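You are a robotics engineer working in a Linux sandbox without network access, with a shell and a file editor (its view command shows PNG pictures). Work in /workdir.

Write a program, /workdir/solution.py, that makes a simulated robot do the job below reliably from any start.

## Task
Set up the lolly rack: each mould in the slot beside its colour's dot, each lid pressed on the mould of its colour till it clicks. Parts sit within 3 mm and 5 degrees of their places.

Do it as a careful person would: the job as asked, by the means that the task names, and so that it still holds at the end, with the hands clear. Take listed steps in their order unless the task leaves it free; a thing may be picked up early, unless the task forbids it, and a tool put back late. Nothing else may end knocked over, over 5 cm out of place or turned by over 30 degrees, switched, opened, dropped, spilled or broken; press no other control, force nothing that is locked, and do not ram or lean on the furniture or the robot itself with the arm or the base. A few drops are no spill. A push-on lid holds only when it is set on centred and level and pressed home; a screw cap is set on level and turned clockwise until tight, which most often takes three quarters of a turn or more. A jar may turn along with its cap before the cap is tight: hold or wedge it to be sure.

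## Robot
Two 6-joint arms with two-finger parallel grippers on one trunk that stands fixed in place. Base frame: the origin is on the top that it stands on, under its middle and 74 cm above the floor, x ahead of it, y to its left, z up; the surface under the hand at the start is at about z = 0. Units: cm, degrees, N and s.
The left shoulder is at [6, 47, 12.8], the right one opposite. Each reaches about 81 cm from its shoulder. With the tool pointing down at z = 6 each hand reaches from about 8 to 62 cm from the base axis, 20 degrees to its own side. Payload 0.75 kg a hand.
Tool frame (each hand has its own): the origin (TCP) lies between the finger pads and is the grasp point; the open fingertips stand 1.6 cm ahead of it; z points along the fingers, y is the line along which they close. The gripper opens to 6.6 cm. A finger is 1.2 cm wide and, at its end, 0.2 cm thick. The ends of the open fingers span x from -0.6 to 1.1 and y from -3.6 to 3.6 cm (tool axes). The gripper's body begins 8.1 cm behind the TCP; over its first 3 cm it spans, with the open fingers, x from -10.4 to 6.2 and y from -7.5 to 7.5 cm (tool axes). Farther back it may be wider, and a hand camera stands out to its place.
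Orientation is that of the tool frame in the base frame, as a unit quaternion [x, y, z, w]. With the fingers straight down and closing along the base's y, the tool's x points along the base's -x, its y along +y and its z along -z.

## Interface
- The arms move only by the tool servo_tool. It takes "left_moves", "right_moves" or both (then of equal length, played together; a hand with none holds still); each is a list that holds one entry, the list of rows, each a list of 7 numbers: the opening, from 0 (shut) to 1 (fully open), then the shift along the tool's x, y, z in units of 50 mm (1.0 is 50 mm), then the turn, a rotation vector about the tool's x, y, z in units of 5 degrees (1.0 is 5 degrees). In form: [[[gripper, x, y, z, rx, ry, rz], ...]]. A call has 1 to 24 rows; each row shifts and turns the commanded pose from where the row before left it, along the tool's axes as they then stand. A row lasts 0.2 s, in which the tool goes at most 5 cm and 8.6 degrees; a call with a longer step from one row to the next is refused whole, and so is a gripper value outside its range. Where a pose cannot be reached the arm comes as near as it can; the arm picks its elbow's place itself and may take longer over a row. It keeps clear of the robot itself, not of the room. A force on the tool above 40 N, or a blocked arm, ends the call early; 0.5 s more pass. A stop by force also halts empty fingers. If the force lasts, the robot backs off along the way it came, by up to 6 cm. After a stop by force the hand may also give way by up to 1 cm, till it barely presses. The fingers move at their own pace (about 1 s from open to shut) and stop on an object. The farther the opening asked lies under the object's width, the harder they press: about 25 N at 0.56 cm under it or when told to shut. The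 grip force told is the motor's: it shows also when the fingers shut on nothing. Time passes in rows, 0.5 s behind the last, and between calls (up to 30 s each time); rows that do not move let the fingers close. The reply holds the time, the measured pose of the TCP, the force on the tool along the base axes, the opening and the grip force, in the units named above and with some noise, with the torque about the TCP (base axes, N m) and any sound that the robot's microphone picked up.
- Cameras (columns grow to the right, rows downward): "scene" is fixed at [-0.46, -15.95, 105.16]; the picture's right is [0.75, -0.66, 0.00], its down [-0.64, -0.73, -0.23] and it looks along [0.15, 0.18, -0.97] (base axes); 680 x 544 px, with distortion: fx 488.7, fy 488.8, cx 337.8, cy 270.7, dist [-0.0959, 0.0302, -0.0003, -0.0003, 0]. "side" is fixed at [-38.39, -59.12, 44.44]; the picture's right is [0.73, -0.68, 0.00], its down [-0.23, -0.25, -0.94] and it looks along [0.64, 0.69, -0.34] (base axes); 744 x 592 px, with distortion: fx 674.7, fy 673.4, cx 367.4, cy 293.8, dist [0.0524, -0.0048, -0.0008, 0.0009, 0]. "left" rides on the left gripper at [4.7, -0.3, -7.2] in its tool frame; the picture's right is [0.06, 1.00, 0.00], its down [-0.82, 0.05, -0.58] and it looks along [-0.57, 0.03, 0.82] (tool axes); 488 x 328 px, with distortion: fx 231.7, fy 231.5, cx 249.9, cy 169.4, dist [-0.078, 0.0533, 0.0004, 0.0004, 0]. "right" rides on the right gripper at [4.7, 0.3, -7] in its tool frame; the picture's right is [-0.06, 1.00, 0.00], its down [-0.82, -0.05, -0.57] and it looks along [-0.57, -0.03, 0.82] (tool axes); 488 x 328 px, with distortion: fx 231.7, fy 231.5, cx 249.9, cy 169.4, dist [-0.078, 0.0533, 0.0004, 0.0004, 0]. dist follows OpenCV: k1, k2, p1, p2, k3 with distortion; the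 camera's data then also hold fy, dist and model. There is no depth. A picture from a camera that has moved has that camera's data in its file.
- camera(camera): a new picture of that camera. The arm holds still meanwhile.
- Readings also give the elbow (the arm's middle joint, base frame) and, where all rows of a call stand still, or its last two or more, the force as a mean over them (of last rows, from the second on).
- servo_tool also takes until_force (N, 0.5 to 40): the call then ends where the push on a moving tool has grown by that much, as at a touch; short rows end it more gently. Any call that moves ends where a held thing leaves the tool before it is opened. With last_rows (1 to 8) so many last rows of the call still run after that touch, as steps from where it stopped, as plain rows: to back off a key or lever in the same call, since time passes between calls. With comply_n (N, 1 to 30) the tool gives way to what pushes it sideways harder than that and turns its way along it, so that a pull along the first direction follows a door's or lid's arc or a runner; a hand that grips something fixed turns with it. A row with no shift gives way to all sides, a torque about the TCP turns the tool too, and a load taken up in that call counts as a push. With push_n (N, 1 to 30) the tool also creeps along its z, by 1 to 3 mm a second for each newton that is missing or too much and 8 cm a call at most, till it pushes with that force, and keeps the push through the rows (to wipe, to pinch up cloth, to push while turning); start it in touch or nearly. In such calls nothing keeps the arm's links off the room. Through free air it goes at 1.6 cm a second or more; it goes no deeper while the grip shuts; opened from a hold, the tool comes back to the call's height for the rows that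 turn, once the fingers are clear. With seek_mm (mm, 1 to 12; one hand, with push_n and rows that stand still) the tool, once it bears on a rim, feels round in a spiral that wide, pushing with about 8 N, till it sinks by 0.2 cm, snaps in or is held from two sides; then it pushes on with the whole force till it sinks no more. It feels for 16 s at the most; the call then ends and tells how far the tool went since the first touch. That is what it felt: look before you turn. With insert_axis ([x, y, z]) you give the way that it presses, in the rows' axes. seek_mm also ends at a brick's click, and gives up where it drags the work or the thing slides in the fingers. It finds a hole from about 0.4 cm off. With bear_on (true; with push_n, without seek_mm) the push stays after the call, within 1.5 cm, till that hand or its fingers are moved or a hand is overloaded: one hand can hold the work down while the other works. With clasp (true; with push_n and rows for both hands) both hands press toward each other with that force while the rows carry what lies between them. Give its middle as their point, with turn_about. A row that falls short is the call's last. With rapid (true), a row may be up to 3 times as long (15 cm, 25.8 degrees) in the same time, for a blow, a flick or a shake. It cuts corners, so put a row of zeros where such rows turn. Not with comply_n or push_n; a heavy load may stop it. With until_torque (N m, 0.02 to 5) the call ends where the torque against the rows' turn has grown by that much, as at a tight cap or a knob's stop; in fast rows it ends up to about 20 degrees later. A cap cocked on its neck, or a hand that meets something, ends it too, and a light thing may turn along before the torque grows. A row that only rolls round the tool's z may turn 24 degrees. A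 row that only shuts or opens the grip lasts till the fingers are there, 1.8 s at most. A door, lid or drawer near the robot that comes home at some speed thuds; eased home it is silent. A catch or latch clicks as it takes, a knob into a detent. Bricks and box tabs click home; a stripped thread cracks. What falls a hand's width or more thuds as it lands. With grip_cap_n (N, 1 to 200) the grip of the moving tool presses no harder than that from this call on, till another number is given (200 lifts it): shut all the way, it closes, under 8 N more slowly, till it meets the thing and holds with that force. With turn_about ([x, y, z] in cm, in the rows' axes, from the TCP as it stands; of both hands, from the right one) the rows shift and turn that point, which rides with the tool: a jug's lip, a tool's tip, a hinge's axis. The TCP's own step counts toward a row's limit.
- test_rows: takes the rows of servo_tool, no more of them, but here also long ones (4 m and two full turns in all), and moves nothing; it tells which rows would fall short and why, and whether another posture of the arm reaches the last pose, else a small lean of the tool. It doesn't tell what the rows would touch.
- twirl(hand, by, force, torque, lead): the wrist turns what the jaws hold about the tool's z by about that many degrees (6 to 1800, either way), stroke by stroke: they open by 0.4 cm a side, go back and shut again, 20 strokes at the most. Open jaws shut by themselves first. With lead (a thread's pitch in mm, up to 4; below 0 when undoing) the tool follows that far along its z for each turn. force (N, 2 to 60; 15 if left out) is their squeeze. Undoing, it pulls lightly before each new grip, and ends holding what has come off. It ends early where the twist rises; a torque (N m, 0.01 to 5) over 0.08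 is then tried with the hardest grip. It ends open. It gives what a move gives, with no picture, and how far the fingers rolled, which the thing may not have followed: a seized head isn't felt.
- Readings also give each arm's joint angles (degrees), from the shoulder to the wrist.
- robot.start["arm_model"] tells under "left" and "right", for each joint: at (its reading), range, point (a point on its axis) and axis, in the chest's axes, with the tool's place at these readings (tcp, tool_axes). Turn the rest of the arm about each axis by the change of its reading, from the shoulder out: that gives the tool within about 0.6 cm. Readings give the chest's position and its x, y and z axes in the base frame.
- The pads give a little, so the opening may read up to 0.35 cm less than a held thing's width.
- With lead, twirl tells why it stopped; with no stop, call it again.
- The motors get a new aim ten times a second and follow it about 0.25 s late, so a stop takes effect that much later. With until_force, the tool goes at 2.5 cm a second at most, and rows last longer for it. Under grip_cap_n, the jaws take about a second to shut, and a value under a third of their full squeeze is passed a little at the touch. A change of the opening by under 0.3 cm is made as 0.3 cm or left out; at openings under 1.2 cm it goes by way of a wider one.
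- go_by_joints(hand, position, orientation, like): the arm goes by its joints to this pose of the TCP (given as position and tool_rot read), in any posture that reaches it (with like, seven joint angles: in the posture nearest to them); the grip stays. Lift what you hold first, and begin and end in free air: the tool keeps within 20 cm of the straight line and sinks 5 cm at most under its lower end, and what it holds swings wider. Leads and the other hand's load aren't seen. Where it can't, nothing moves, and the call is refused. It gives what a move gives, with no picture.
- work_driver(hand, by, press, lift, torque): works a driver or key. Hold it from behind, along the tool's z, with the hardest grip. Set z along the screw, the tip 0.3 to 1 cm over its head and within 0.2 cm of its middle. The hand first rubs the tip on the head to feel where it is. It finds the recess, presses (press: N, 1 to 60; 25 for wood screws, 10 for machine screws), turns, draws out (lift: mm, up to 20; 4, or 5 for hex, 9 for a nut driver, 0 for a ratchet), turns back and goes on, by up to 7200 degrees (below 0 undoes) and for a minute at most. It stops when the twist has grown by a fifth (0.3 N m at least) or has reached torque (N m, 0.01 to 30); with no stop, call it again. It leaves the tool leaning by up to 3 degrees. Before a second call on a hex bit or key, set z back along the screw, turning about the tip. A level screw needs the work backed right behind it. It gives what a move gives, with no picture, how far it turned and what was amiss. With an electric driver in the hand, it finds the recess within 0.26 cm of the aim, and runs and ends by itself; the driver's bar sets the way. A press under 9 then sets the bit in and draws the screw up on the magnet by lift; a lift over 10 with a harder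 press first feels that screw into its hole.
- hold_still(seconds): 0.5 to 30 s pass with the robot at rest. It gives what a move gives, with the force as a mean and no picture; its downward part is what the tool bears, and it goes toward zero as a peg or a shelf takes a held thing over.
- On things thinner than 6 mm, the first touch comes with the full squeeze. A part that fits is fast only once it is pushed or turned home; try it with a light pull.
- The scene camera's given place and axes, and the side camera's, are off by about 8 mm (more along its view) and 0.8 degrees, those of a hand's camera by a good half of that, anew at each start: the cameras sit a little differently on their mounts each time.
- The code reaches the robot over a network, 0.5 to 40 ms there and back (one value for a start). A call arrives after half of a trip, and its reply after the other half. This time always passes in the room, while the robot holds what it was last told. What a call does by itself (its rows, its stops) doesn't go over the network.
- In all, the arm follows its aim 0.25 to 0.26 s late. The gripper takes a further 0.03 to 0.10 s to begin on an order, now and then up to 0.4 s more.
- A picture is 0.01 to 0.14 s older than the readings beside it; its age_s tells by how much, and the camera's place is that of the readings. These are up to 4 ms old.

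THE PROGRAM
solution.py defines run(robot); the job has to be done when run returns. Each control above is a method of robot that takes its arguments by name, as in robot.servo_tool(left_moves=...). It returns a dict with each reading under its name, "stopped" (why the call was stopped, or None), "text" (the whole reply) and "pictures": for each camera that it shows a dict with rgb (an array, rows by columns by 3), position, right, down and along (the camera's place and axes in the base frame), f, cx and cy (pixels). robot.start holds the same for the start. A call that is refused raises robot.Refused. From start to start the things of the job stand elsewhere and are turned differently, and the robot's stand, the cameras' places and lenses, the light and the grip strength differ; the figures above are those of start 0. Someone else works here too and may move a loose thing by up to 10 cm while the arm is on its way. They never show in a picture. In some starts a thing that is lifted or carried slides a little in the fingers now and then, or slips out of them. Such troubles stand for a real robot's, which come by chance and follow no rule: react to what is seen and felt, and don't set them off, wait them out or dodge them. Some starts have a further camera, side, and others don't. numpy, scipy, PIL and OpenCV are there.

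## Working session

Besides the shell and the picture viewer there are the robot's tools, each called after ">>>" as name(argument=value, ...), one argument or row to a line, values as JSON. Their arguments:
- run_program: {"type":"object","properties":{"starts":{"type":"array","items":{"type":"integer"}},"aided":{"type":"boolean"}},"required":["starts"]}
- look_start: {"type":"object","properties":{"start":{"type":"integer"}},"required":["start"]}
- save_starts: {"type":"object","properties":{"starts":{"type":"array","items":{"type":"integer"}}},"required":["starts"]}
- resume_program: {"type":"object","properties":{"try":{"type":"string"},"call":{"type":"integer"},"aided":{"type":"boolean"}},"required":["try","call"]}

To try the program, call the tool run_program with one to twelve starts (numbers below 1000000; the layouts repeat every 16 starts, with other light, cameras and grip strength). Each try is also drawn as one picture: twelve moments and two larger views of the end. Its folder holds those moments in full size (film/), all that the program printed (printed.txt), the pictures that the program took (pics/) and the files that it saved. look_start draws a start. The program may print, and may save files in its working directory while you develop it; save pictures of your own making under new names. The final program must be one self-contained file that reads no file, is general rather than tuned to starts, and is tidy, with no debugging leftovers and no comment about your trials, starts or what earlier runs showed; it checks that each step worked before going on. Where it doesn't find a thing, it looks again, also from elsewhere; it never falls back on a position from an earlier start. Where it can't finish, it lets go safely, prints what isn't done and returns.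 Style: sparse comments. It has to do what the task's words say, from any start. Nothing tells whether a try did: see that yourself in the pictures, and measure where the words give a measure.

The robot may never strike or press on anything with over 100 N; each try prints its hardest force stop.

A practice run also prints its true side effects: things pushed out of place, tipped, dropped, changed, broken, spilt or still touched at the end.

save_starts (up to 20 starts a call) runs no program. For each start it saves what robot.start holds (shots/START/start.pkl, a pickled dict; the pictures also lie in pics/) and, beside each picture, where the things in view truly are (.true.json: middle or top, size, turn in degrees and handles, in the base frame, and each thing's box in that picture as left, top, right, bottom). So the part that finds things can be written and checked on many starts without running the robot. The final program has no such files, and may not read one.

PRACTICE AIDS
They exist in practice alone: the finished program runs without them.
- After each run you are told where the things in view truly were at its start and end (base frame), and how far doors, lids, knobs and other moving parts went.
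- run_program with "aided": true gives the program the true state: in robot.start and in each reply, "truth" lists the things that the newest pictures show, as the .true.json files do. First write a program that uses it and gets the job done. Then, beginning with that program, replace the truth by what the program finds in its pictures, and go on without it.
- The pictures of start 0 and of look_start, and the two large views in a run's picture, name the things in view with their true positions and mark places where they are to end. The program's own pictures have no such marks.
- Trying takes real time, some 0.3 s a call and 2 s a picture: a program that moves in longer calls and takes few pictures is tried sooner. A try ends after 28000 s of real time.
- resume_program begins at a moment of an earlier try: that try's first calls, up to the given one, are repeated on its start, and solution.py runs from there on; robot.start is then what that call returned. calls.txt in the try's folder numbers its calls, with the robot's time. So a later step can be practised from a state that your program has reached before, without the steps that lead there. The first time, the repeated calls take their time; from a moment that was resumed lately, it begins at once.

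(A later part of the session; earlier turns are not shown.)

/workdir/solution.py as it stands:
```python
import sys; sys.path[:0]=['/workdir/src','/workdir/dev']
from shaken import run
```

```bash
cd /workdir; cat src/job.py
```

```text
from find import *

MOST_SETBACKS = 10
AIMS = ((0, 0, 0), (0, 0, 0), (0, 0.15, 0), (0, -0.15, 0), (0.18, 0, 0), (-0.18, 0, 0))  # after so many misses


class Job:
    def __init__(self, robot):
        self.world = World(robot)
        self.planner, self.finder = Planner(self.world), Finder(self.world)
        self.arms = list(self.world.arms.values())

    def go(self, arm, T, margin=3.0):
        goal = arm.kin.joints(arm.within_reach(T, 0 * X))
        if np.abs(goal - arm.q).max() < 2:
            return
        if arm.part and self.planner.sunk(arm.part) > 0:
            raise Trouble("what the %s hand holds is not clear" % arm.hand)
        for share in (1, 1, 0.6, 0.3):
            if path := self.planner.route(arm, goal, share * margin):
                return arm.follow(path)
        raise Trouble("the %s arm has no free way" % arm.hand)

    def park(self, *arms):
        for arm in arms:
            x, y, _ = arm.kin.shoulder
            self.go(arm, pointing((x + 19, y + math.copysign(5, y), 32), 0), 5)

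    def other(self, arm):
        return self.world.arms[OTHER[arm.hand]]

    def nearest(self, place):
        """The arm on that side, with the other one parked."""
        arm = self.world.arms["left" if place[1] > 0 else "right"]
        self.park(self.other(arm))
        return arm

    def calibrate(self, arm):
        """Looks at the rack from unlike postures."""
        world, random = self.world, self.planner.random
        self.park(self.other(arm))
        axes = np.array([pointing(0 * X, *angles)[:3, :3] for angles in random.uniform((-150, -25, -35), (150, 40, 35), (500, 3))])
        visited, seen = [], 0
        for _ in range(10):
            poses, strain = self.planner.sights(arm, world.rack.T[:3, 3], random.uniform(23, 30), axes, 6 if seen else 9, 14)
            if not len(poses):
                continue
            postures = arm.kin.joints(poses)
            novelty = np.min([norm((postures - q) * (1, 1, 1, 1, 1, 0.5)) for q in visited], 0) if visited else 0
            best = np.argmax(novelty / 40 - strain - between(poses[:, :3, 2], -Z) / (60 if seen else 15))
            visited.append(postures[best])
            self.go(arm, poses[best], 6)
            view = self.finder.look(arm.hand)
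            if self.finder.see_rack(view) or (len(visited) - seen > 1 and self.finder.find_rack(view)):
                seen += 1
                world.dots = world.dots or self.finder.read_dots(view, world.rack.T)
            if seen == 6:
                break
        if seen < 3:
            raise Trouble("the %s hand's camera does not find the rack" % arm.hand)
        arm.calibrated = True

    def scan(self, found, start):
        """Looks over the table with the hands' cameras, outward from a place, till found says yes to a view."""
        spots = sorted(itertools.product((10, 28, 46), (-48, -29, -10, 10, 29, 48), (3,)), key=lambda spot: norm(spot - start))
        axes = np.array([pointing(0 * X, yaw, tilt)[:3, :3] for yaw in range(-150, 151, 30) for tilt in (0, 15, 30, 45)])
        for spot in map(np.array, spots):
            arm = self.nearest(spot)
            poses, strain = self.planner.sights(arm, spot, 33, axes, 6, 14)
            if len(poses) and not arm.part:
                self.go(arm, poses[np.argmin(strain + between(poses[:, :3, 2], -Z) / 15)], 5)
                if found(self.finder.look(arm.hand)):
                    return True
        return False

    def inspect(self, arm, part, like):
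        """Finds a loose part and its neighbours with the hand's camera."""
        arm.set_jaws(WIDEST)
        quality = 0
        for distance, yaw in ((21, 0), (27, 50), (21, -50)):
            T = self.planner.vantage(arm, part, distance, pose(turn(Z, yaw)) @ like, 3.5)
            if T is None:
                continue
            self.go(arm, T)
            view, before = self.finder.look(arm.hand), part.middle
            quality = self.finder.locate(view, part)
            self.finder.refresh_around(view, part)
            if quality > 0.75 and norm(part.middle - before) < 4:
                break
        if quality < SEEN:
            part.unseen += 1
            raise Trouble("it is not where it was")
        self.finder.note_home(part)

    def take(self, arm, part, grasp, roll=0, higher=0.0):
        """Closes in on a part under the camera's eye and shuts the fingers on it."""
        giver, T, within = part.arm, part.T, 2.0
        relative = shifted(flat(0, 0, roll) @ grasp.T, higher * T[2, :3])
        opening = min(WIDEST, grasp.opening + 1.2 * bool(giver))
        arm.set_jaws(opening)
        self.go(arm, backed(T @ relative, 7), 2.0)
        for distance, tolerance in ((7, 0.7), (2.6, 0.3 if giver else 0.18), (0, 0.3)):
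            for attempt in range(4):
                if distance < 7 or attempt:
                    arm.straight(backed(T @ relative, distance))
                    arm.settle(backed(T @ relative, distance), 0.13, along=arm.T[:3, 2])
                view = self.finder.look(arm.hand)
                prior = spread(0.4, (2, 4, 2), giver.T[:3, :3]) if giver else spread(within / 2, (0.3, 0.3, 4))
                quality, seen = self.finder.follow(view, part, prior, within, [T])
                if quality < 0.45:
                    raise Trouble("it was lost from sight")
                part.T = T = line(T, seen, 2)[0] if attempt else seen
                within = 0.7
                far, turned = gap(arm.T, backed(T @ relative, distance))
                if far < tolerance * (1 + attempt / 2) and turned < 2.5 + attempt + 2 * bool(giver):
                    break
            else:
                raise Trouble("the hand does not line up with it")
            if distance == 7 and not giver:
                self.finder.refresh_around(view, part)
                way = np.array([backed(T @ relative, d) for d in (0, 1.5, 3.5)])
                if clearance(placed(way, gripper(opening)), self.world.boxes([part])[1:]).min() < part.margin - 0.3:
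                    raise Trouble("something is in the fingers' way")
        grip = inv(arm.T) @ T
        if not -0.5 < arm.set_jaws(0) - grasp.width < 0.3:
            arm.set_jaws(opening)
            raise Trouble("the fingers did not close on it as they should")
        arm.hold(part, grip)
        part.drift = np.zeros(3)

    def check_grip(self, arm, view=None):
        if self.finder.see_held(view or self.finder.look(arm.hand), arm) < 0.4:
            raise Trouble("it cannot be made out in the fingers")

    def pick(self, part, arm, grasp, manner):
        self.park(self.other(arm))
        self.inspect(arm, part, part.T @ flat(0, 0, manner[0]) @ grasp.T)
        if part.home:
            return
        steps = self.planner.plan(part, arm)
        if not steps:
            raise Trouble("the %s hand cannot get at it" % arm.hand)
        _, _, grasp, manner = steps[0]
        lift = self.planner.lift_needed(part)
        part.failed.append((arm, grasp))
        self.take(arm, part, grasp, *manner)
        self.raise_hand(arm, lift)
        self.check_grip(arm)
        part.failed.pop()

    def raise_hand(self, arm, least, wanted=11.0):
        """Lifts the hand by the least height, and on till all that it carries is at the wanted one, if it can."""
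        lowest = bottom(placed(arm.T, self.world.hand_boxes(arm)))
        ends = shifted(arm.T, np.outer(np.linspace(max(least, wanted - lowest), least, 4), Z))
        arm.straight(next(iter(ends[arm.kin.strain(ends) < 4]), ends[-1]), 1.3)

    def release(self, arm):
        arm.set_jaws(arm.grasp.opening)
        self.world.things()
        arm.let_go()

    def hand_over(self, part, taker, grasp, place):
        giver = part.arm
        self.park(taker)
        self.go(giver, place @ inv(giver.grip))
        self.check_grip(giver)
        self.take(taker, part, grasp)
        self.release(giver)
        giver.straight(backed(giver.T, 7), 1.5)
        self.check_grip(taker)
        self.park(giver)

    def leave(self, arm, T):
        """Brings the held part down to the table with the tool at T, lets go and draws back."""
        arm.straight(shifted(T, 0.8 * Z))
        arm.settle(shifted(T, 0.8 * Z), 0.15)
        arm.straight(shifted(T, -0.15 * Z), 0.3)
        self.release(arm)
        arm.straight(backed(arm.T, 3.5))
        self.raise_hand(arm, 2)

    def set_down(self, part, taker, grasp, place):
        arm = part.arm
        self.park(self.other(arm))
        self.go(arm, shifted(place, 6 * Z) @ inv(arm.grip))
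        self.check_grip(arm)
        self.leave(arm, place @ inv(arm.grip))

    def put_aside(self, arm):
        try:
            for T in self.planner.spare_places(arm)[:1]:
                self.go(arm, shifted(T, 8 * Z))
                self.leave(arm, T)
        except Trouble as trouble:
            print("While putting a part aside: %s." % trouble)
            self.recover()

    def line_up(self, arm, seat, height, end, slack):
        """Holds the part that high over its seat, as seen by the hand's camera, with its end within the slack.
        Gives the pose that the part would have straight below."""
        for attempt in range(6):
            view = self.finder.look(arm.hand)
            seen = self.finder.see_rack(view, 12 if height > 3 else 30)
            if not seen and height > 3 and (self.world.rack.unseen or (not attempt and self.finder.rack_moved())):
                raise Trouble("the rack is not where it was")
            self.check_grip(arm, view)
            wanted, now = shifted(seat(), height * Z), arm.T @ arm.grip
            miss = apply(now, end) - apply(wanted, end)
            allowed = slack * (1 + 0.3 * attempt)
            if norm(miss[:, :2]).max() < allowed and abs(miss[:, 2].mean()) < 0.15 + 2 * allowed and gap(now, wanted)[1] < 1.5 + 8 * allowed:
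                return shifted(now, (seat()[2, 3] - now[2, 3]) * Z)
            T, tip = wanted @ inv(arm.grip), apply(arm.grip, end.mean(0))
            if gap(now, wanted)[1] > 10 or norm(miss[:, :2]).max() > 1.5:
                if height < 3:
                    break
                arm.straight(shifted(T, Z), point=tip)
            if norm(apply(arm.T, tip) - apply(T, tip)) > 0.6:
                arm.straight(T, point=tip)
            arm.settle(T, slack / 2, tip)
        raise Trouble("it does not line up with its seat")

    def lower(self, arm, seat, *heights):
        """Goes down in steps; tells whether the hand kept up with all of them."""
        for height in heights:
            T = shifted(seat, height * Z) @ inv(arm.grip)
            arm.straight(T, 0.5, arm.grip[:3, 3])
            if arm.T[2, 3] - T[2, 3] > (0.5 if arm.force[2] > 3.5 else 0.95):
                return False
        return True

    def hang_mould(self, arm, seat):
        entry, part = MOULD_HEIGHT - COLLAR, arm.part
        below = self.line_up(arm, seat, entry + 0.55, ring(2, 1, -MOULD_HEIGHT), 0.1)
        free = self.lower(arm, below, entry - 0.4)
        drift = apply(arm.T @ arm.grip, -MOULD_HEIGHT * Z) - apply(below, -MOULD_HEIGHT * Z)
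        if not (free and self.lower(arm, below, entry - 1.1)):
            part.drift = np.clip(drift, -0.3, 0.3) * (1, 1, 0)
            return False
        heights = np.linspace(0.15, FREE_FALL, 8)
        hands = placed(shifted(seat() @ inv(arm.grip), np.outer(heights, Z)), gripper(arm.grasp.opening))
        last = min([FREE_FALL, *heights[clearance(hands, self.world.boxes([part])) > 0.12]])
        return self.lower(arm, seat(), 4.5, 2 + last / 2, last)

    def push_lid(self, arm, below):
        """Pushes the lid down ever harder till it clicks, unless it stands on the rim."""
        self.lower(arm, below, 0.3)
        for newtons in range(5, 60, 4):
            height = (arm.T @ arm.grip)[2, 3] - below[2, 3]
            if arm.clicked or (newtons > 14 and height > 0.5) or (newtons > 20 and norm(arm.force * (0.7, 0.7, 1)) > 33):
                break
            arm.lean(shifted(below, min(height, 0.4) * Z) @ inv(arm.grip), arm.grip[:3, 3], newtons)
        arm.lean(arm.T, arm.grip[:3, 3], 0)

    def set_lid(self, arm, seat):
        arm.heard = ""
        try:
            below = self.line_up(arm, seat, STICK_END + 1, ring(0.5, 0.15, -STICK_END), 0.35)
            if self.lower(arm, below, 5.4, 4.5) and self.lower(arm, seat(), PLUG + 0.9):
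                self.push_lid(arm, self.line_up(arm, seat, PLUG + 0.6, ring(2, 1, -PLUG), 0.14))
        except Trouble:
            if not arm.clicked:
                raise
        arm.part.clicked = arm.clicked
        return arm.clicked

    def fit(self, part, arm, grasp, flipped):
        world = self.world

        def seat():
            T = world.seat(part.colour) @ pose(p=AIMS[part.misses % len(AIMS)]) @ (HALF_TURN if flipped else np.eye(4))
            return shifted(T, -0.65 * part.drift)

        self.park(self.other(arm))
        tallest = max([0] + [p.shape.vertices[:, 2].max() + COLLAR * (p.shape is part.shape is MOULD) for p in world.parts if p.home])
        while True:
            over = [shifted(seat(), (HOVER[part.shape] + 0.5 + share * tallest) * Z) @ inv(arm.grip) for share in (1, 0.5, 0)]
            self.go(arm, next((T for T in over if arm.kin.strain(T) < 2.5), over[-1]), 2.0)
            if (self.hang_mould if part.shape is MOULD else self.set_lid)(arm, seat):
                break
            part.misses += 1
            world.calibration.let_rack_drift(0.3)
            if part.misses % 3 == 0:
                raise Trouble("it does not go home")
            self.raise_hand(arm, self.planner.lift_needed(part))
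            self.park(arm)
            self.check_grip(arm)
        self.release(arm)
        part.home = True
        world.calibration.let_rack_drift(0.15)
        self.raise_hand(arm, 5.5)
        view = self.finder.look(arm.hand)
        if self.finder.see_rack(view) and self.finder.follow(view, part, spread(0.12, 0.5), 0)[0] < 0.3:
            part.home = False
            raise Trouble("it does not sit in its place")

    def draw_back(self, arm):
        if clearance(placed(arm.T, self.world.hand_boxes(arm)), self.world.boxes([arm.part], [self.other(arm)])) > 3:
            return
        if arm.part:
            self.raise_hand(arm, self.planner.lift_needed(arm.part))
        else:
            arm.straight(backed(arm.T, 5))

    def recover(self):
        """After a setback: sees what the hands still hold and draws them back. What will not come free is let go."""
        self.world.calibration.let_rack_drift(0.3)
        for arm in sorted(self.arms, key=lambda arm: arm.part is not None and arm.part.arm is arm):
            for again in (False, True):
                try:
                    if arm.part and (again or arm.part.arm is not arm or arm.width < max(0.03, arm.grasp.width - 0.6)):
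                        self.release(arm)
                    self.draw_back(arm)
                except Trouble as trouble:
                    print("While drawing back: %s." % trouble)
                if not arm.part or self.planner.sunk(arm.part) <= 0:
                    break
            arm.sync()

    def prepare(self):
        world = self.world
        self.park(*sorted(self.arms, key=lambda arm: arm.part is not None))
        for arm in self.arms:
            arm.sync()
            if arm.part:
                self.finder.see_held(self.finder.look(arm.hand), arm)
        self.finder.survey()
        if (world.rack.T is None or world.rack.unseen) and not self.scan(self.finder.find_rack, 28 * X):
            raise Trouble("the rack is nowhere to be seen")
        if not all(arm.calibrated for arm in self.arms):
            for arm in self.arms:
                if not arm.calibrated:
                    self.calibrate(arm)
            self.park(*self.arms)
            self.finder.survey()
        if not world.dots:
            raise Trouble("the rack's dots cannot be told apart")

    def bring_home(self, part):
        """Tells whether there was a way to try."""
        self.prepare()
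        if part.home:
            return True
        if not part.arm and (part.T is None or part.unseen > 1):
            last = self.world.holder if part.T is None and part.shape is LID else part
            start, part.T, part.unseen = 28 * X if last.T is None else last.middle, None, 0
            if not self.scan(lambda view: self.finder.locate(view, part) > SEEN, start):
                part.setbacks += 2
                raise Trouble("it is nowhere to be seen")
        actions = {"pick": self.pick, "hand over": self.hand_over, "set down": self.set_down, "fit": self.fit}
        taker, ready = None, False
        for _ in range(10):
            steps = self.planner.plan(part, taker)
            if not steps and not part.arm:
                self.inspect(self.nearest(part.middle), part, pointing(0 * X, 0))
                steps = None if part.home else self.planner.plan(part)
            if not steps:
                return part.home
            kind, taker, grasp, detail = steps[0]
            if ready and part.arm and kind != "fit":
                part.awkward.append((part.arm, part.arm.grasp))
            actions[kind](part, taker, grasp, detail)
            if part.home:
                return True
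            ready = len(steps) == 2
        raise Trouble("the changes of grasp lead nowhere")

    def attempt(self, part):
        """Tries to bring a part home; a part that makes no headway in the hand is put aside."""
        try:
            if self.bring_home(part):
                print("The %s is in place." % part)
                return True
            print("There is no way to bring the %s home for now." % part)
            stuck, part.margin = True, max(-0.35, part.margin - 0.16)
        except Trouble as trouble:
            print("Setback with the %s: %s." % (part, trouble))
            self.recover()
            stuck = part.setbacks % 3 == 2
        part.setbacks += 1
        if part.arm and (stuck or part.setbacks >= MOST_SETBACKS):
            self.put_aside(part.arm)
        return not stuck

    def run(self):
        world, waiting = self.world, []
        for arm in self.arms:
            arm.sync()
        for _ in range(100):
            todo = [p for p in world.parts if not p.home and (p.arm or p.setbacks < MOST_SETBACKS)
                    and (p.shape is MOULD or world.twin(p).home)]
            if todo:
                part = min(todo, key=lambda p: (not p.arm, p.shape is LID, waiting.count(p)))
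                waiting = waiting if self.attempt(part) else waiting + [part]
                continue
            done = [p for p in world.parts if p.home]
            try:
                self.prepare()
            except Trouble as trouble:
                print("While checking the result: %s." % trouble)
                self.recover()
            if all(p.home for p in done):
                break
        left = [str(p) for p in world.parts if not p.home]
        print("Not in place: %s." % ", ".join(left) if left else "The rack is set up.")


def run(robot):
    Job(robot).run()
```

```bash
cd /workdir; cat src/find.py
```

```text
from plan import *


def probes(loop, spacing, depth):
    """Pairs of points along a flat closed line, so deep inside and outside of it."""
    normal = unit(np.cross(loop[1] - loop[0], loop[2] - loop[1]))
    pairs = []
    for a, b in zip(loop, np.roll(loop, -1, 0)):
        count, inward = max(1, round(norm(b - a) / spacing)), depth * np.cross(normal, unit(b - a))
        pairs += [(p + inward, p - inward) for p in a + np.outer(np.arange(0.5, count) / count, b - a)]
    return np.array(pairs)


def sweep(view, image, pairs, cap, centre, half, step, yaws):
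    """The place and heading at which the image best falls from the first to the second point of all pairs."""
    pad = math.ceil(norm(pairs[..., :2]).max() / step) + 1
    xs, ys = (c + step * np.arange(-round(h / step) - pad, round(h / step) + pad + 1) for c, h in zip(centre, half))
    heights, maps = np.round(pairs[..., 2], 1), {}
    for z in np.unique(heights):
        pts = np.stack(np.meshgrid(xs, ys, z, indexing="ij"), -1)[:, :, 0]
        uv = view.project(pts)
        maps[z] = np.where(view.within(uv) & (view.local(pts)[..., 2] > 1), sample(image, uv), np.nan)
    rows, columns, best = len(xs) - 2 * pad, len(ys) - 2 * pad, (-math.inf, None)
    for yaw in yaws:
        score = np.zeros((rows, columns), np.float32)
        for cells, zs in zip(np.rint(pairs @ turn(Z, yaw).T / step).astype(int) + pad, heights):
            high, low = (maps[z][i:i + rows, j:j + columns] for (i, j, _), z in zip(cells, zs))
            score += cv2.patchNaNs(np.clip(high - low, -cap / 2, cap), 0)
        i, j = np.unravel_index(np.argmax(score), score.shape)
        if score[i, j] > best[0]:
            best = score[i, j], flat(xs[i + pad], ys[j + pad], yaw)
    return best[1], best[0] / (cap * len(pairs))


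SLOTS = [ring(*SLOT_HALF, RACK_TOP) + (sx * SLOT[0], sy * SLOT[1], 0) for sx, sy in QUADRANTS]
SPOTS = [ring(DOT_RADIUS, DOT_RADIUS, RACK_TOP) + (sx * DOT[0], sy * DOT[1], 0) for sx, sy in QUADRANTS]
PROBES = {RACK: np.vstack([probes(ring(10.5, 6.5, RACK_TOP), 2.6, 0.5)] + [probes(loop, 2.4, 0.5)[:, ::-1] for loop in SLOTS]
                          + [probes(loop, 2, 0.55)[:, ::-1] for loop in SPOTS]),
          HOLDER: np.vstack([probes(ring(11.8, 4, z), 2.2, 0.8) for z in (0, HOLDER_TOP)]),
          LEAFLET: probes(PAGE, 4, 0.9)}
WORK_AREA = (30, 0), (28, 62)
SEEN = 0.55


class Finder:
    """Finds the things in pictures and keeps the world up to date."""

    def __init__(self, world):
        self.world = world

    def look(self, name):
        link, calibration = self.world.link, self.world.calibration
        view = View(name, link.call("camera", camera=name)["pictures"][name])
        view.T = calibration.camera(view)
        if name in HANDS:
            link.agree(name, view.given @ inv(calibration.mounts[name]))
        return view

    def screen(self, view, *things):
        """Tells the view what may hide these things."""
        view.blockers = np.delete(self.world.boxes(things, self.world.arms.values()), np.s_[1:1 + len(TRUNK)], 0)

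    def search_fixture(self, view, thing):
        """Searches the table for the rack, the holder or the leaflet."""
        if thing.shape is LEAFLET:
            T, score = sweep(view, view.white, PROBES[LEAFLET], 0.5, (52, 0), (20, 40), 1.0, range(-36, 37, 3))
        elif thing.shape is RACK:
            T, score = sweep(view, view.white, PROBES[RACK], 0.35, (27, 0), (22, 36), 0.5, range(0, 180, 4))
        else:
            T, score = sweep(view, view.tint("wood"), PROBES[HOLDER], 1.0, *WORK_AREA, 0.8, range(0, 180, 6))
        T = shifted(T, -thing.shape.vertices[:, 2].min() * Z)
        self.screen(view, thing, *(p for p in self.world.parts if p.home))
        fit = Fit([view], thing.shape, thing.colour, T, spread((1, 1, 0.05), (0.1, 0.1, 4)), reaches(view, T, 1.0))
        return fit.T if score > 0.17 and fit.share > 0.3 else None

    def see_fixture(self, view, thing, within):
        """Corrects the place of the holder or the leaflet; tells whether it is about where it was."""
        self.screen(view, thing)
        level = flat(*thing.T[:2, 3], yaw_of(thing.T)) @ resting(thing.shape, np.eye(3))
        fit = Fit([view], thing.shape, thing.colour, level, spread((within, within, 0.1), (0.3, 0.3, 2 * within)),
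                  reaches(view, pose(p=thing.middle), 2 * within))
        if fit.share > 0.45 and fit.matched > 15 and (view.name == "scene" or gap(fit.T, thing.T)[0] < 1.6 * within):
            thing.T = fit.T
        return thing.T is fit.T

    def see_rack(self, view, least=12):
        """Fits the rack where it is expected and calibrates by it; tells whether that worked."""
        world, calibration = self.world, self.world.calibration
        T, _, doubt = calibration.expect(view)
        kept, world.rack.T, doubt = world.rack.T, T, doubt + spread(0.2, 0.4)
        self.screen(view, world.rack)
        within = math.sqrt(doubt.diagonal()[:3].max())
        world.rack.T = slid(view, RACK, None, T, 3 * within + 0.5)
        self.screen(view, world.rack)
        fit = Fit([view], RACK, None, world.rack.T, doubt, reaches(view, T, 0.4 + 0.3 * within), T)
        if fit.share < 0.55 or fit.matched < (least if within < 0.7 else 30) or not calibration.see_rack(view, fit):
            world.rack.T = kept
            world.rack.unseen += fit.looked > 30
            return False
        seen, view.T = inv(view.T) @ fit.T, calibration.camera(view)
        world.rack.T, world.rack.unseen = view.T @ seen, 0
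        return True

    def find_rack(self, view):
        """Looks for the rack where it was, and failing that everywhere."""
        world = self.world
        if world.rack.T is not None and self.see_rack(view):
            return True
        T = self.search_fixture(view, world.rack)
        if T is None:
            return False
        if world.rack.T is not None and gap(T, world.rack.T)[1] > 90:
            T = T @ HALF_TURN
        world.rack.T, world.dots = T, self.read_dots(view, T) or world.dots
        world.calibration.set_rack(T, 3.0)
        return self.see_rack(view)

    def rack_moved(self):
        rack = self.world.rack
        before, found, rack.unseen = rack.T, self.find_rack(self.look("scene")), 0
        return found and RACK.apart(before, rack.T) > 1.5

    def read_dots(self, view, T):
        """Which colour lies in which quadrant of the rack at T, if the picture leaves no doubt."""
        pts = [apply(T, ring(0.3, 0.3, 0) + (sx * DOT[0], sy * DOT[1], 0)) for sx, sy in QUADRANTS]
        seen = np.array([[sample(view.tint(c), view.project(p), 0).mean() for p in pts] for c in COLOURS])
        scores = sorted((seen[range(4), order].sum(), order) for order in itertools.permutations(range(4)))
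        if scores[-1][0] - scores[-2][0] > 0.6:
            return {c: QUADRANTS[k] for c, k in zip(COLOURS, scores[-1][1])}
        return None

    def blobs(self, view, part):
        """Labels the patches of the part's colour, less its dot, a twin of known place and its sheen on the fingers."""
        world, twin = self.world, self.world.twin(part)
        mask = view.tint(part.colour) > 0.5
        if world.dots and world.rack.T is not None:
            sx, sy = world.dots[part.colour]
            mask &= ~view.mask([apply(world.rack.T, ring(1.2, 1.2, 0, 1.2) + (sx * DOT[0], sy * DOT[1], 0))])
        if twin.T is not None:
            mask &= ~view.mask(twin.shape.at(twin.T), 2)
        if view.name in HANDS:
            arm = world.arms[view.name]
            mask &= ~view.mask([corners(B) for B in placed(arm.T, arm.fingers[:2 * len(FINGER)])], 2)
        joined = cv2.dilate(cv2.morphologyEx(mask.astype(np.uint8), cv2.MORPH_OPEN, np.ones((2, 2))), np.ones((5, 5)))
        return cv2.connectedComponents(joined)[1] * mask

    def quality(self, view, part, fit, labels):
        """From 0 to 1, how well the fitted part explains the picture."""
        shape = part.looks
        pts = apply(fit.T, shape.points)
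        shown = view.shows(pts)
        telling = shown & ((shape.points[:, 2] > -COLLAR) | (not view.glare))
        if telling.mean() < 0.12 or fit.matched < 6:
            return 0.0
        covered = sample(view.tint(part.colour, True), view.project(pts[telling])).mean()
        own = view.mask(shape.at(fit.T), 2)
        patches = np.isin(labels, np.setdiff1d(labels[view.mask(shape.at(fit.T))], 0))
        explained = ((patches & own).sum() + 10) / (patches.sum() + 10)
        return float(covered * explained ** 2 * fit.share ** 0.5 * (0.7 + 0.3 * shown.mean()))

    def plausible(self, shape, T, support):
        """Whether a part could rest there; an upright lid may hang on a rim by its plate."""
        overhang = 3.0 if shape is LID and T[2, 2] > 0.8 else 0.5
        for fixture in (self.world.rack, self.world.holder, self.world.leaflet):
            if fixture.T is None:
                if fixture.shape is support:
                    return False
            elif fixture.shape is support:
                if (np.abs(apply(inv(fixture.T) @ T, shape.middle))[:2] > fixture.shape.boxes[0, 3, :2] + overhang).any():
                    return False
            elif clearance(placed(T, shape.boxes), fixture.boxes) < -1.5:
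                return False
        return (np.abs(T[:2, 3] - WORK_AREA[0]) < np.add(WORK_AREA[1], 10)).all()

    def guesses(self, view, shape, patch):
        """Resting poses whose silhouettes best overlap a patch, the best first."""
        centre = np.argwhere(patch).mean(0)[::-1]
        zoom = min(1.0, 4.5 / view.scale(view.on_plane(centre, 4)))
        side, slack = 90, 12
        target = cv2.warpAffine(cv2.blur(patch.astype(np.float32), (round(1 / zoom),) * 2),
                                np.c_[zoom * np.eye(2), side / 2 + slack - zoom * centre], (side + 2 * slack,) * 2)
        found = []
        for rest, support, likelihood in RESTS[shape]:
            height, options = apply(rest, shape.middle)[2], []
            for yaw in range(0, 180 if abs(rest[2, 2]) > 0.9 else 360, 15):
                T = flat(0, 0, yaw) @ rest
                T = shifted(T, view.on_plane(centre, height) - apply(T, shape.middle))
                model = fill(np.zeros((side, side), np.float32), [(view.project(p) - centre) * zoom + side / 2 for p in shape.at(T)])
                _, overlap, _, at = cv2.minMaxLoc(cv2.matchTemplate(target, model, cv2.TM_CCORR))
                T = shifted(T, view.on_plane(centre + np.subtract(at, slack) / zoom, height) - view.on_plane(centre, height))
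                options.append((likelihood * overlap / (model.sum() + target.sum() - overlap + 1e-6), yaw, T, support, likelihood))
            options.sort(key=lambda option: -option[0])
            unlike = [o for o in options if abs((o[1] - options[0][1] + 180) % 360 - 180) > 40]
            found += [o for o in (options[0], unlike[0]) if self.plausible(shape, o[2], o[3])]
        return [o[2:] for o in sorted(found, key=lambda option: -option[0]) if o[0] > 0.2]

    def candidates(self, view, part, near=None):
        """For each patch of its colour, the best fit of the part and its quality."""
        self.screen(view, part)
        labels, leaflet, twin, found = self.blobs(view, part), self.world.leaflet, self.world.twin(part), []
        page = view.mask([] if leaflet.T is None else [apply(leaflet.T, PAGE)])
        for label in np.argsort(-np.bincount(labels.ravel()))[:40]:
            patch = labels == label
            if not label or not patch.any():
                continue
            place = view.on_plane(np.argwhere(patch).mean(0)[::-1], 4)
            if not 1.5 < patch.sum() / view.scale(place) ** 2 < 130 or page[patch].mean() > (0.85 if near is None else 0.98) \
                    or (near is not None and norm(place - near) > 18):
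                continue
            options, guesses = [], self.guesses(view, part.shape, patch)[:4]
            if twin.home and view.mask(part.shape.at(twin.T), 2)[patch].mean() > 0.3:
                guesses.append((twin.T, RACK, 1.15))
            for T, support, likelihood in guesses:
                fit = Fit([view], part.shape, part.colour, T, spread((1, 1, 0.25), (3, 3, 12)), reaches(view, T, 0.8))
                early = part.shape is LID and support is RACK and not twin.home
                if self.plausible(part.shape, fit.T, support):
                    options.append(((0.7 if early else likelihood) * self.quality(view, part, fit, labels), fit.T))
            found += sorted(options, key=lambda option: -option[0])[:1]
        return sorted(found, key=lambda option: -option[0])

    def follow(self, view, part, prior, within, starts=None):
        """The quality and the pose of the best fit of a part that has moved by so many cm at most."""
        self.screen(view, part)
        labels, shape, options = self.blobs(view, part), part.looks, []
        for T in starts or [part.T]:
            T = slid(view, shape, part.colour, T, within) if within else T
            fit = Fit([view], shape, part.colour, T, prior, reaches(view, T, 0.25 if part.arm else 0.5), part.T)
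            options.append((self.quality(view, part, fit, labels), fit.T))
        return max(options, key=lambda option: option[0])

    def locate(self, view, part):
        """Finds a loose part in a close picture, also if it has been moved; gives the quality."""
        options = self.candidates(view, part, None if part.T is None else part.middle)
        if part.T is not None:
            options.append(self.follow(view, part, spread((1, 1, 0.25), (3, 3, 8)), 2.5))
        quality, T = max(options, key=lambda option: option[0], default=(0, None))
        if quality > 0.3:
            kept, part.T = part.T, T
            freer = self.follow(view, part, spread((1, 1, 0.6), 12), 0)
            quality, T = freer if freer[0] > quality + 0.06 else (quality, T)
            part.T = None
            if SEEN < quality < 0.85 and self.claims(view, self.world.twin(part), view.mask(part.shape.at(T)), quality + 0.1):
                quality = 0
            part.T = T if quality > SEEN else kept
        return quality

    def claims(self, view, part, patch, least):
        """Whether a loose part explains the patch at least so well; if so, that is its place."""
        for quality, T in [] if part.arm or part.home else self.candidates(view, part):
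            if quality > least and view.mask(part.shape.at(T))[patch].mean() > 0.5:
                part.T = T
                return True
        return False

    def note_home(self, part):
        """Notes a mould that is seen to hang in its slot, or a lid that has clicked and is seen on its mould."""
        if self.world.dots and part.T is not None and not part.arm and not part.home and (part.shape is MOULD or part.clicked):
            part.home = gap(part.T, self.world.seat(part.colour))[0] < 1 and between(part.T[:3, 2], Z) < 15

    def refresh_around(self, view, part):
        """Corrects the places of the part's neighbours, and finds those that were hidden."""
        world = self.world
        for other in world.parts:
            if other.T is None:
                self.locate(view, other)
        for thing in world.things():
            if thing is part or thing.arm or thing.home or clearance(thing.boxes, part.boxes, 12) >= 12:
                continue
            if thing in (world.holder, world.leaflet):
                self.see_fixture(view, thing, 0.5)
            elif thing is world.rack:
                self.see_rack(view)
            else:
                quality, T = self.follow(view, thing, spread((0.7, 0.7, 0.2), (0.3, 0.3, 5)), 1.5)
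                thing.T = T if quality > SEEN else thing.T

    def see_held(self, view, arm):
        """Measures how the part sits in the fingers, where it can only slide and pivot between the pads."""
        part, tool, pad = arm.part, arm.T, PAD * X + 0.5 * Z
        white = min([12] + [clearance(part.boxes, t.boxes, 12) for t in self.world.things() if t.shape in (RACK, LEAFLET)])
        view.glare = arm.grasp.head and white < 12
        closing = arm.grip[:3, 0 if arm.grasp.across else 1]
        square = pose(rot(np.cross(closing, Y) * np.sign(closing[1])), pad) @ shifted(arm.grip, -pad)
        square[1, 3], play, last = 0, 4 if part.shape is LID and not arm.grasp.head else 1.2, arm.grip
        axes = tool[:3, :3], tool[:3, :3] @ (square[:3, 3] - pad)
        arm.grip = square
        firm = arm.grasp.head and white < (12 if part.shape is LID else 5)  # the far end, which shows a pivot, mirrors white things
        quality, T = self.follow(view, part, spread((0.3, 0.15, 0.3), (play, 0.1 if firm else 4, play), *axes), 0, [tool @ last])
        if quality < (0.62 if firm else 0.76):
            starts = [tool @ pose(turn(Y, angle), pad + slide * Z) @ shifted(square, -pad)
                      for angle in (0, -6, 6, -13, 13, -25, 25, -42, 42, -65, 65, -90, 90) for slide in (0, 0.7)]
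            loose = self.follow(view, part, spread((1.0, 0.15, 1.0), (play, 40, play), *axes), 1.0, starts)
            quality, T = loose if loose[0] > quality + (0.15 if loose[0] < 0.66 else 0.1 if firm else 0.03) else (quality, T)
        arm.hold(part, inv(tool) @ T if quality > 0.4 else last)
        return quality

    def covers(self, view, part):
        """How much of what should be seen of a part has its colour; 1 if too little of it can be seen to tell."""
        self.screen(view, part)
        pts = apply(part.T, part.shape.points)
        pts = pts[view.shows(pts) & (pts[:, 2] > RACK_TOP)]
        return sample(view.tint(part.colour, True), view.project(pts)).mean() if len(pts) > 5 else 1.0

    def survey(self):
        """Brings all places up to date from the scene camera."""
        world, view = self.world, self.look("scene")
        if self.find_rack(view):
            for part in world.parts:
                part.home = part.home and self.covers(view, part) > 0.2
        for thing in (world.leaflet, world.holder):
            if thing.T is None or not self.see_fixture(view, thing, 0.5):
                T = self.search_fixture(view, thing)
                thing.T = thing.T if T is None else T
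        for colour in COLOURS:
            self.survey_colour(view, [p for p in (world.moulds[colour], world.lids[colour]) if not p.arm and not p.home])
        for part in world.parts:
            self.note_home(part)
        return view

    def survey_colour(self, view, parts):
        """Shares the patches of one colour out between its loose parts."""
        before = {p: p.T for p in parts if p.T is not None and clearance(p.boxes, self.world.boxes([p])) < 1}  # not what fell
        for part in parts:
            part.T = None
        while parts:
            options = [(quality, T, part) for part in parts for quality, T in self.candidates(view, part)]
            for part in parts:
                if part in before:
                    part.T = before[part]
                    quality, T = self.follow(view, part, spread((0.7, 0.7, 0.03), (0.1, 0.1, 3)), 1.5)
                    options.append((quality + 0.15 * (quality > 0.2), T, part))
                    part.T = None
            quality, T, part = max(options, key=lambda option: option[0], default=(0, None, None))
            if quality < 0.25:
                break
            part.T = T
            parts.remove(part)
```

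```bash
cd /workdir; cat dev/build.py; python3 dev/build.py; wc final.py; cp solution.py dev/stub_shaken.py; cp final.py solution.py; python3 -c "import solution"; cat dev/harness.py
```

```text
import re
out=''
for f in 'geo shapes kin vision calib arm world plan find job'.split():
    s=open('/workdir/src/%s.py'%f).read()
    s=re.sub(r'^from \w+ import \*\n+','',s)
    out+=('' if not out else '\n\n')+s.rstrip()+'\n'
open('/workdir/final.py','w').write(out)
print(len(out.splitlines()),max(map(len,out.splitlines())))
1964 141
  1964  12619 100082 final.py
"""Development wrapper: logs the steps and saves overlays."""
import sys,time,pickle,os,functools,traceback
sys.path[:0]=['/workdir/src','/workdir/dev']
import job,find,vision
from job import *
from dv import draw,true_pose,named
np.set_printoptions(suppress=True,linewidth=200,precision=2)
S={'calls':0,'job':None,'view':None,'marks':[],'n':0}
TR={}
def tru(p):
    c,t=TR.get(str(p),(-1,None))[:2]
    return 'true %s yaw %s tilt %s'%(t['centre'],t['yaw'],t['tilt']) if c==S['calls'] else ''
def P(*a): print('[%d %.0fs]'%(S['calls'],S['job'].world.link.reply.get('clock',0)),*a,flush=True)
def deg(d): return np.r_[d[:3],np.degrees(d[3:])]
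def flush():
    v=S['view']
    if v is not None and S['marks']:
        k=2 if v.name!='scene' else 1
        im=cv2.resize(np.clip(v.rgb*1.15,0,255).astype(np.uint8),None,fx=k,fy=k,interpolation=cv2.INTER_CUBIC)
        for uv,shown in S['marks']:
            for p,s in zip(uv,shown):
                if abs(p).max()<2000: cv2.circle(im,tuple(((p+.5)*k-.5).round().astype(int)),k-1,(255,0,255) if s else (0,255,255),-1)
        os.makedirs('ov',exist_ok=True); cv2.imwrite('ov/%03d_%s.jpg'%(v.call,v.name),im[...,::-1],[1,88])
    S['marks']=[]
def mark(v,shape,T):
    if v is not S['view']: return
    pts,uv,n=rack_lines(v,T) if shape is RACK else along_loop(v,apply(T,PAGE),5) if shape is LEAFLET else outline(v,shape.at(T),3)
    S['marks'].append((uv,v.shows(pts)))
def wrap(cls,name,after=None,before=None):
    f=getattr(cls,name)
    @functools.wraps(f)
    def g(self,*a,**k):
        c=before(self,*a,**k) if before else None
        r=f(self,*a,**k)
        if after: after(self,r,c,*a,**k)
        return r
    setattr(cls,name,g)
def gname(g): return '%s%s%d'%('H' if g.head else 'T','x' if g.across else 'y',g.pitch)
def after_call(s,r,c,name,**k):
    for t in r.get('truth') or []:
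        o=TR.get(t['name']); th=named(S['job'].world).get(t['name'])
        if o and th and not th.arm and norm(np.subtract(o[1]['centre'],t['centre']))>0.45 and o[2]==th.home and not o[3]: P('   !!MOVED',t['name'],o[1]['centre'],'->',t['centre'],t['yaw'],t['tilt'])
        TR[t['name']]=(S['calls'],t,th and th.home,th and bool(th.arm))
    if r.get('stopped'): P('   STOPPED',r['stopped'])
    for l in r['text'].splitlines():
        if l.startswith('heard'): P('   ',l)
def before_call(s,name,**k): S['calls']+=1
wrap(Link,'call',after_call,before_call)
def state():
    W=S['job'].world
    return dict(x=W.calibration.x.copy(),P=W.calibration.P.copy(),dots=W.dots,reply={k:v for k,v in W.link.reply.items() if k!='truth'},
        things=[(None if t.T is None else t.T.copy(),t.home,t.arm and t.arm.hand) for t in (W.rack,W.holder,W.leaflet,*W.parts)],
        grips={h:a.grip for h,a in W.arms.items()})
def after_look(s,v,c,name):
    flush(); S['view']=v; v.call=S['calls']
    if name!='scene':
        W=s.world; d=deg(offset(W.arms[name].T@W.calibration.mount(name),v.T))
        pass
    os.makedirs('st',exist_ok=True); pickle.dump(state(),open('st/%03d.pkl'%v.call,'wb'))
wrap(Finder,'look',after_look)
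LF={}
_init=Fit.__init__
def finit(self,*a,**k): _init(self,*a,**k); LF['f']=self
Fit.__init__=finit
def after_rack(s,r,c,v,*a):
    f=LF['f']; mark(v,RACK,s.world.rack.T if r else f.T)
    P('   rack',v.name,r,'share %.2f n %d'%(f.share,f.matched),'moved',deg(offset(c,f.T)))
wrap(Finder,'see_rack',after_rack,lambda s,v,*a:s.world.calibration.expect(v)[0])
def after_fix(s,r,c,v,t,w): mark(v,t.shape,t.T); (v.name!='scene' or not r) and P('  ',t.shape.name,r,'share %.2f'%LF['f'].share,deg(offset(c,t.T)))
wrap(Finder,'see_fixture',after_fix,lambda s,v,t,w:t.T.copy())
def after_follow(s,r,c,v,p,*a,**k):
    if sys._getframe(2).f_code.co_name in('take','fit','refresh_around'):
        mark(v,p.shape,r[1]); P('   see',p,'q %.2f'%r[0],deg(offset(c,r[1])),tru(p) if sys._getframe(2).f_code.co_name=='fit' else '')
wrap(Finder,'follow',after_follow,lambda s,v,p,*a,**k:p.T.copy())
def after_loc(s,r,c,v,p):
    if p.T is not None: mark(v,p.shape,p.T)
    P('   locate',p,'q %.2f'%r,p.T is not None and (p.middle,round(between(p.T[:3,2],Z))),c is not None and p.T is not None and round(p.shape.apart(c,p.T),2),tru(p))
wrap(Finder,'locate',after_loc,lambda s,v,p:p.T)
def after_held(s,r,c,v,a):
    mark(v,a.part.shape,a.T@a.grip); P('   held',a.part,'q %.2f'%r,'w %.2f'%a.width,'change',deg(offset(c,a.grip)),'vs',gname(a.grasp),deg(offset(inv(a.grasp.T),a.grip)),tru(a.part))
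wrap(Finder,'see_held',after_held,lambda s,v,a:a.grip.copy())
def after_survey(s,v,c):
    W=s.world; v.blockers=TABLE
    for t in W.things():
        if t is not W.rack: mark(v,t.shape,t.T)
    P('survey',' '.join('%s%s:%s'%(p.colour[0],p.shape.name[0],'?' if p.T is None else '%.0f,%.0f/%d'%(*p.middle[:2],between(p.T[:3,2],Z))) for p in W.parts if not p.home),[t.shape.name for t in (W.rack,W.holder,W.leaflet) if t.T is None] or '')
wrap(Finder,'survey',after_survey)
def after_plan(s,r,c,p,t=None): P('plan',p,r and ' > '.join('%s %s %s%s'%(k,a.hand[0].upper(),gname(g),' roll%d+%.1f'%d if k=='pick' and any(d) else '') if k!='fit' else 'fit' for k,a,g,d in r))
wrap(Planner,'plan',after_plan)
wrap(Arm,'set_jaws',lambda s,r,c,o: o==0 and P('   shut %.2f'%r))
def after_lean(s,r,c,T,pt,n): P('   lean',n,'F',s.force,'off',deg(offset(T,s.T)),'h %.2f'%((s.T@s.grip)[2,3]-S['job'].world.seat(s.part.colour)[2,3]))
wrap(Arm,'lean',after_lean)
def after_straight(s,r,c,T,*a,**k):
    if sys._getframe(2).f_code.co_name in('lower','leave'): P('   down z %.1f'%T[2,3],'F',s.force,'off',deg(offset(T,s.T)))
wrap(Arm,'straight',after_straight)
def after_settle(s,r,c,T,within,point=np.zeros(3),**k):
    if S['calls']>c[0]: P('   settle',S['calls']-c[0],'calls',c[1],'->',deg(offset(T@pose(p=point),s.T@pose(p=point))))
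wrap(Arm,'settle',after_settle,lambda s,T,within,point=np.zeros(3),**k:(S['calls'],offset(T@pose(p=point),s.T@pose(p=point))[:3]))
def run(robot):
    pickle.dump({k:v for k,v in robot.start.items()},open('start.pkl','wb'))
    t=time.time(); S['job']=J=Job(robot)
    try: J.run()
    finally:
        flush(); print("."*2400); P('END real %.0fs cpu %.0fs'%(time.time()-t,time.process_time()),'setbacks',sum(p.setbacks for p in J.world.parts))
```

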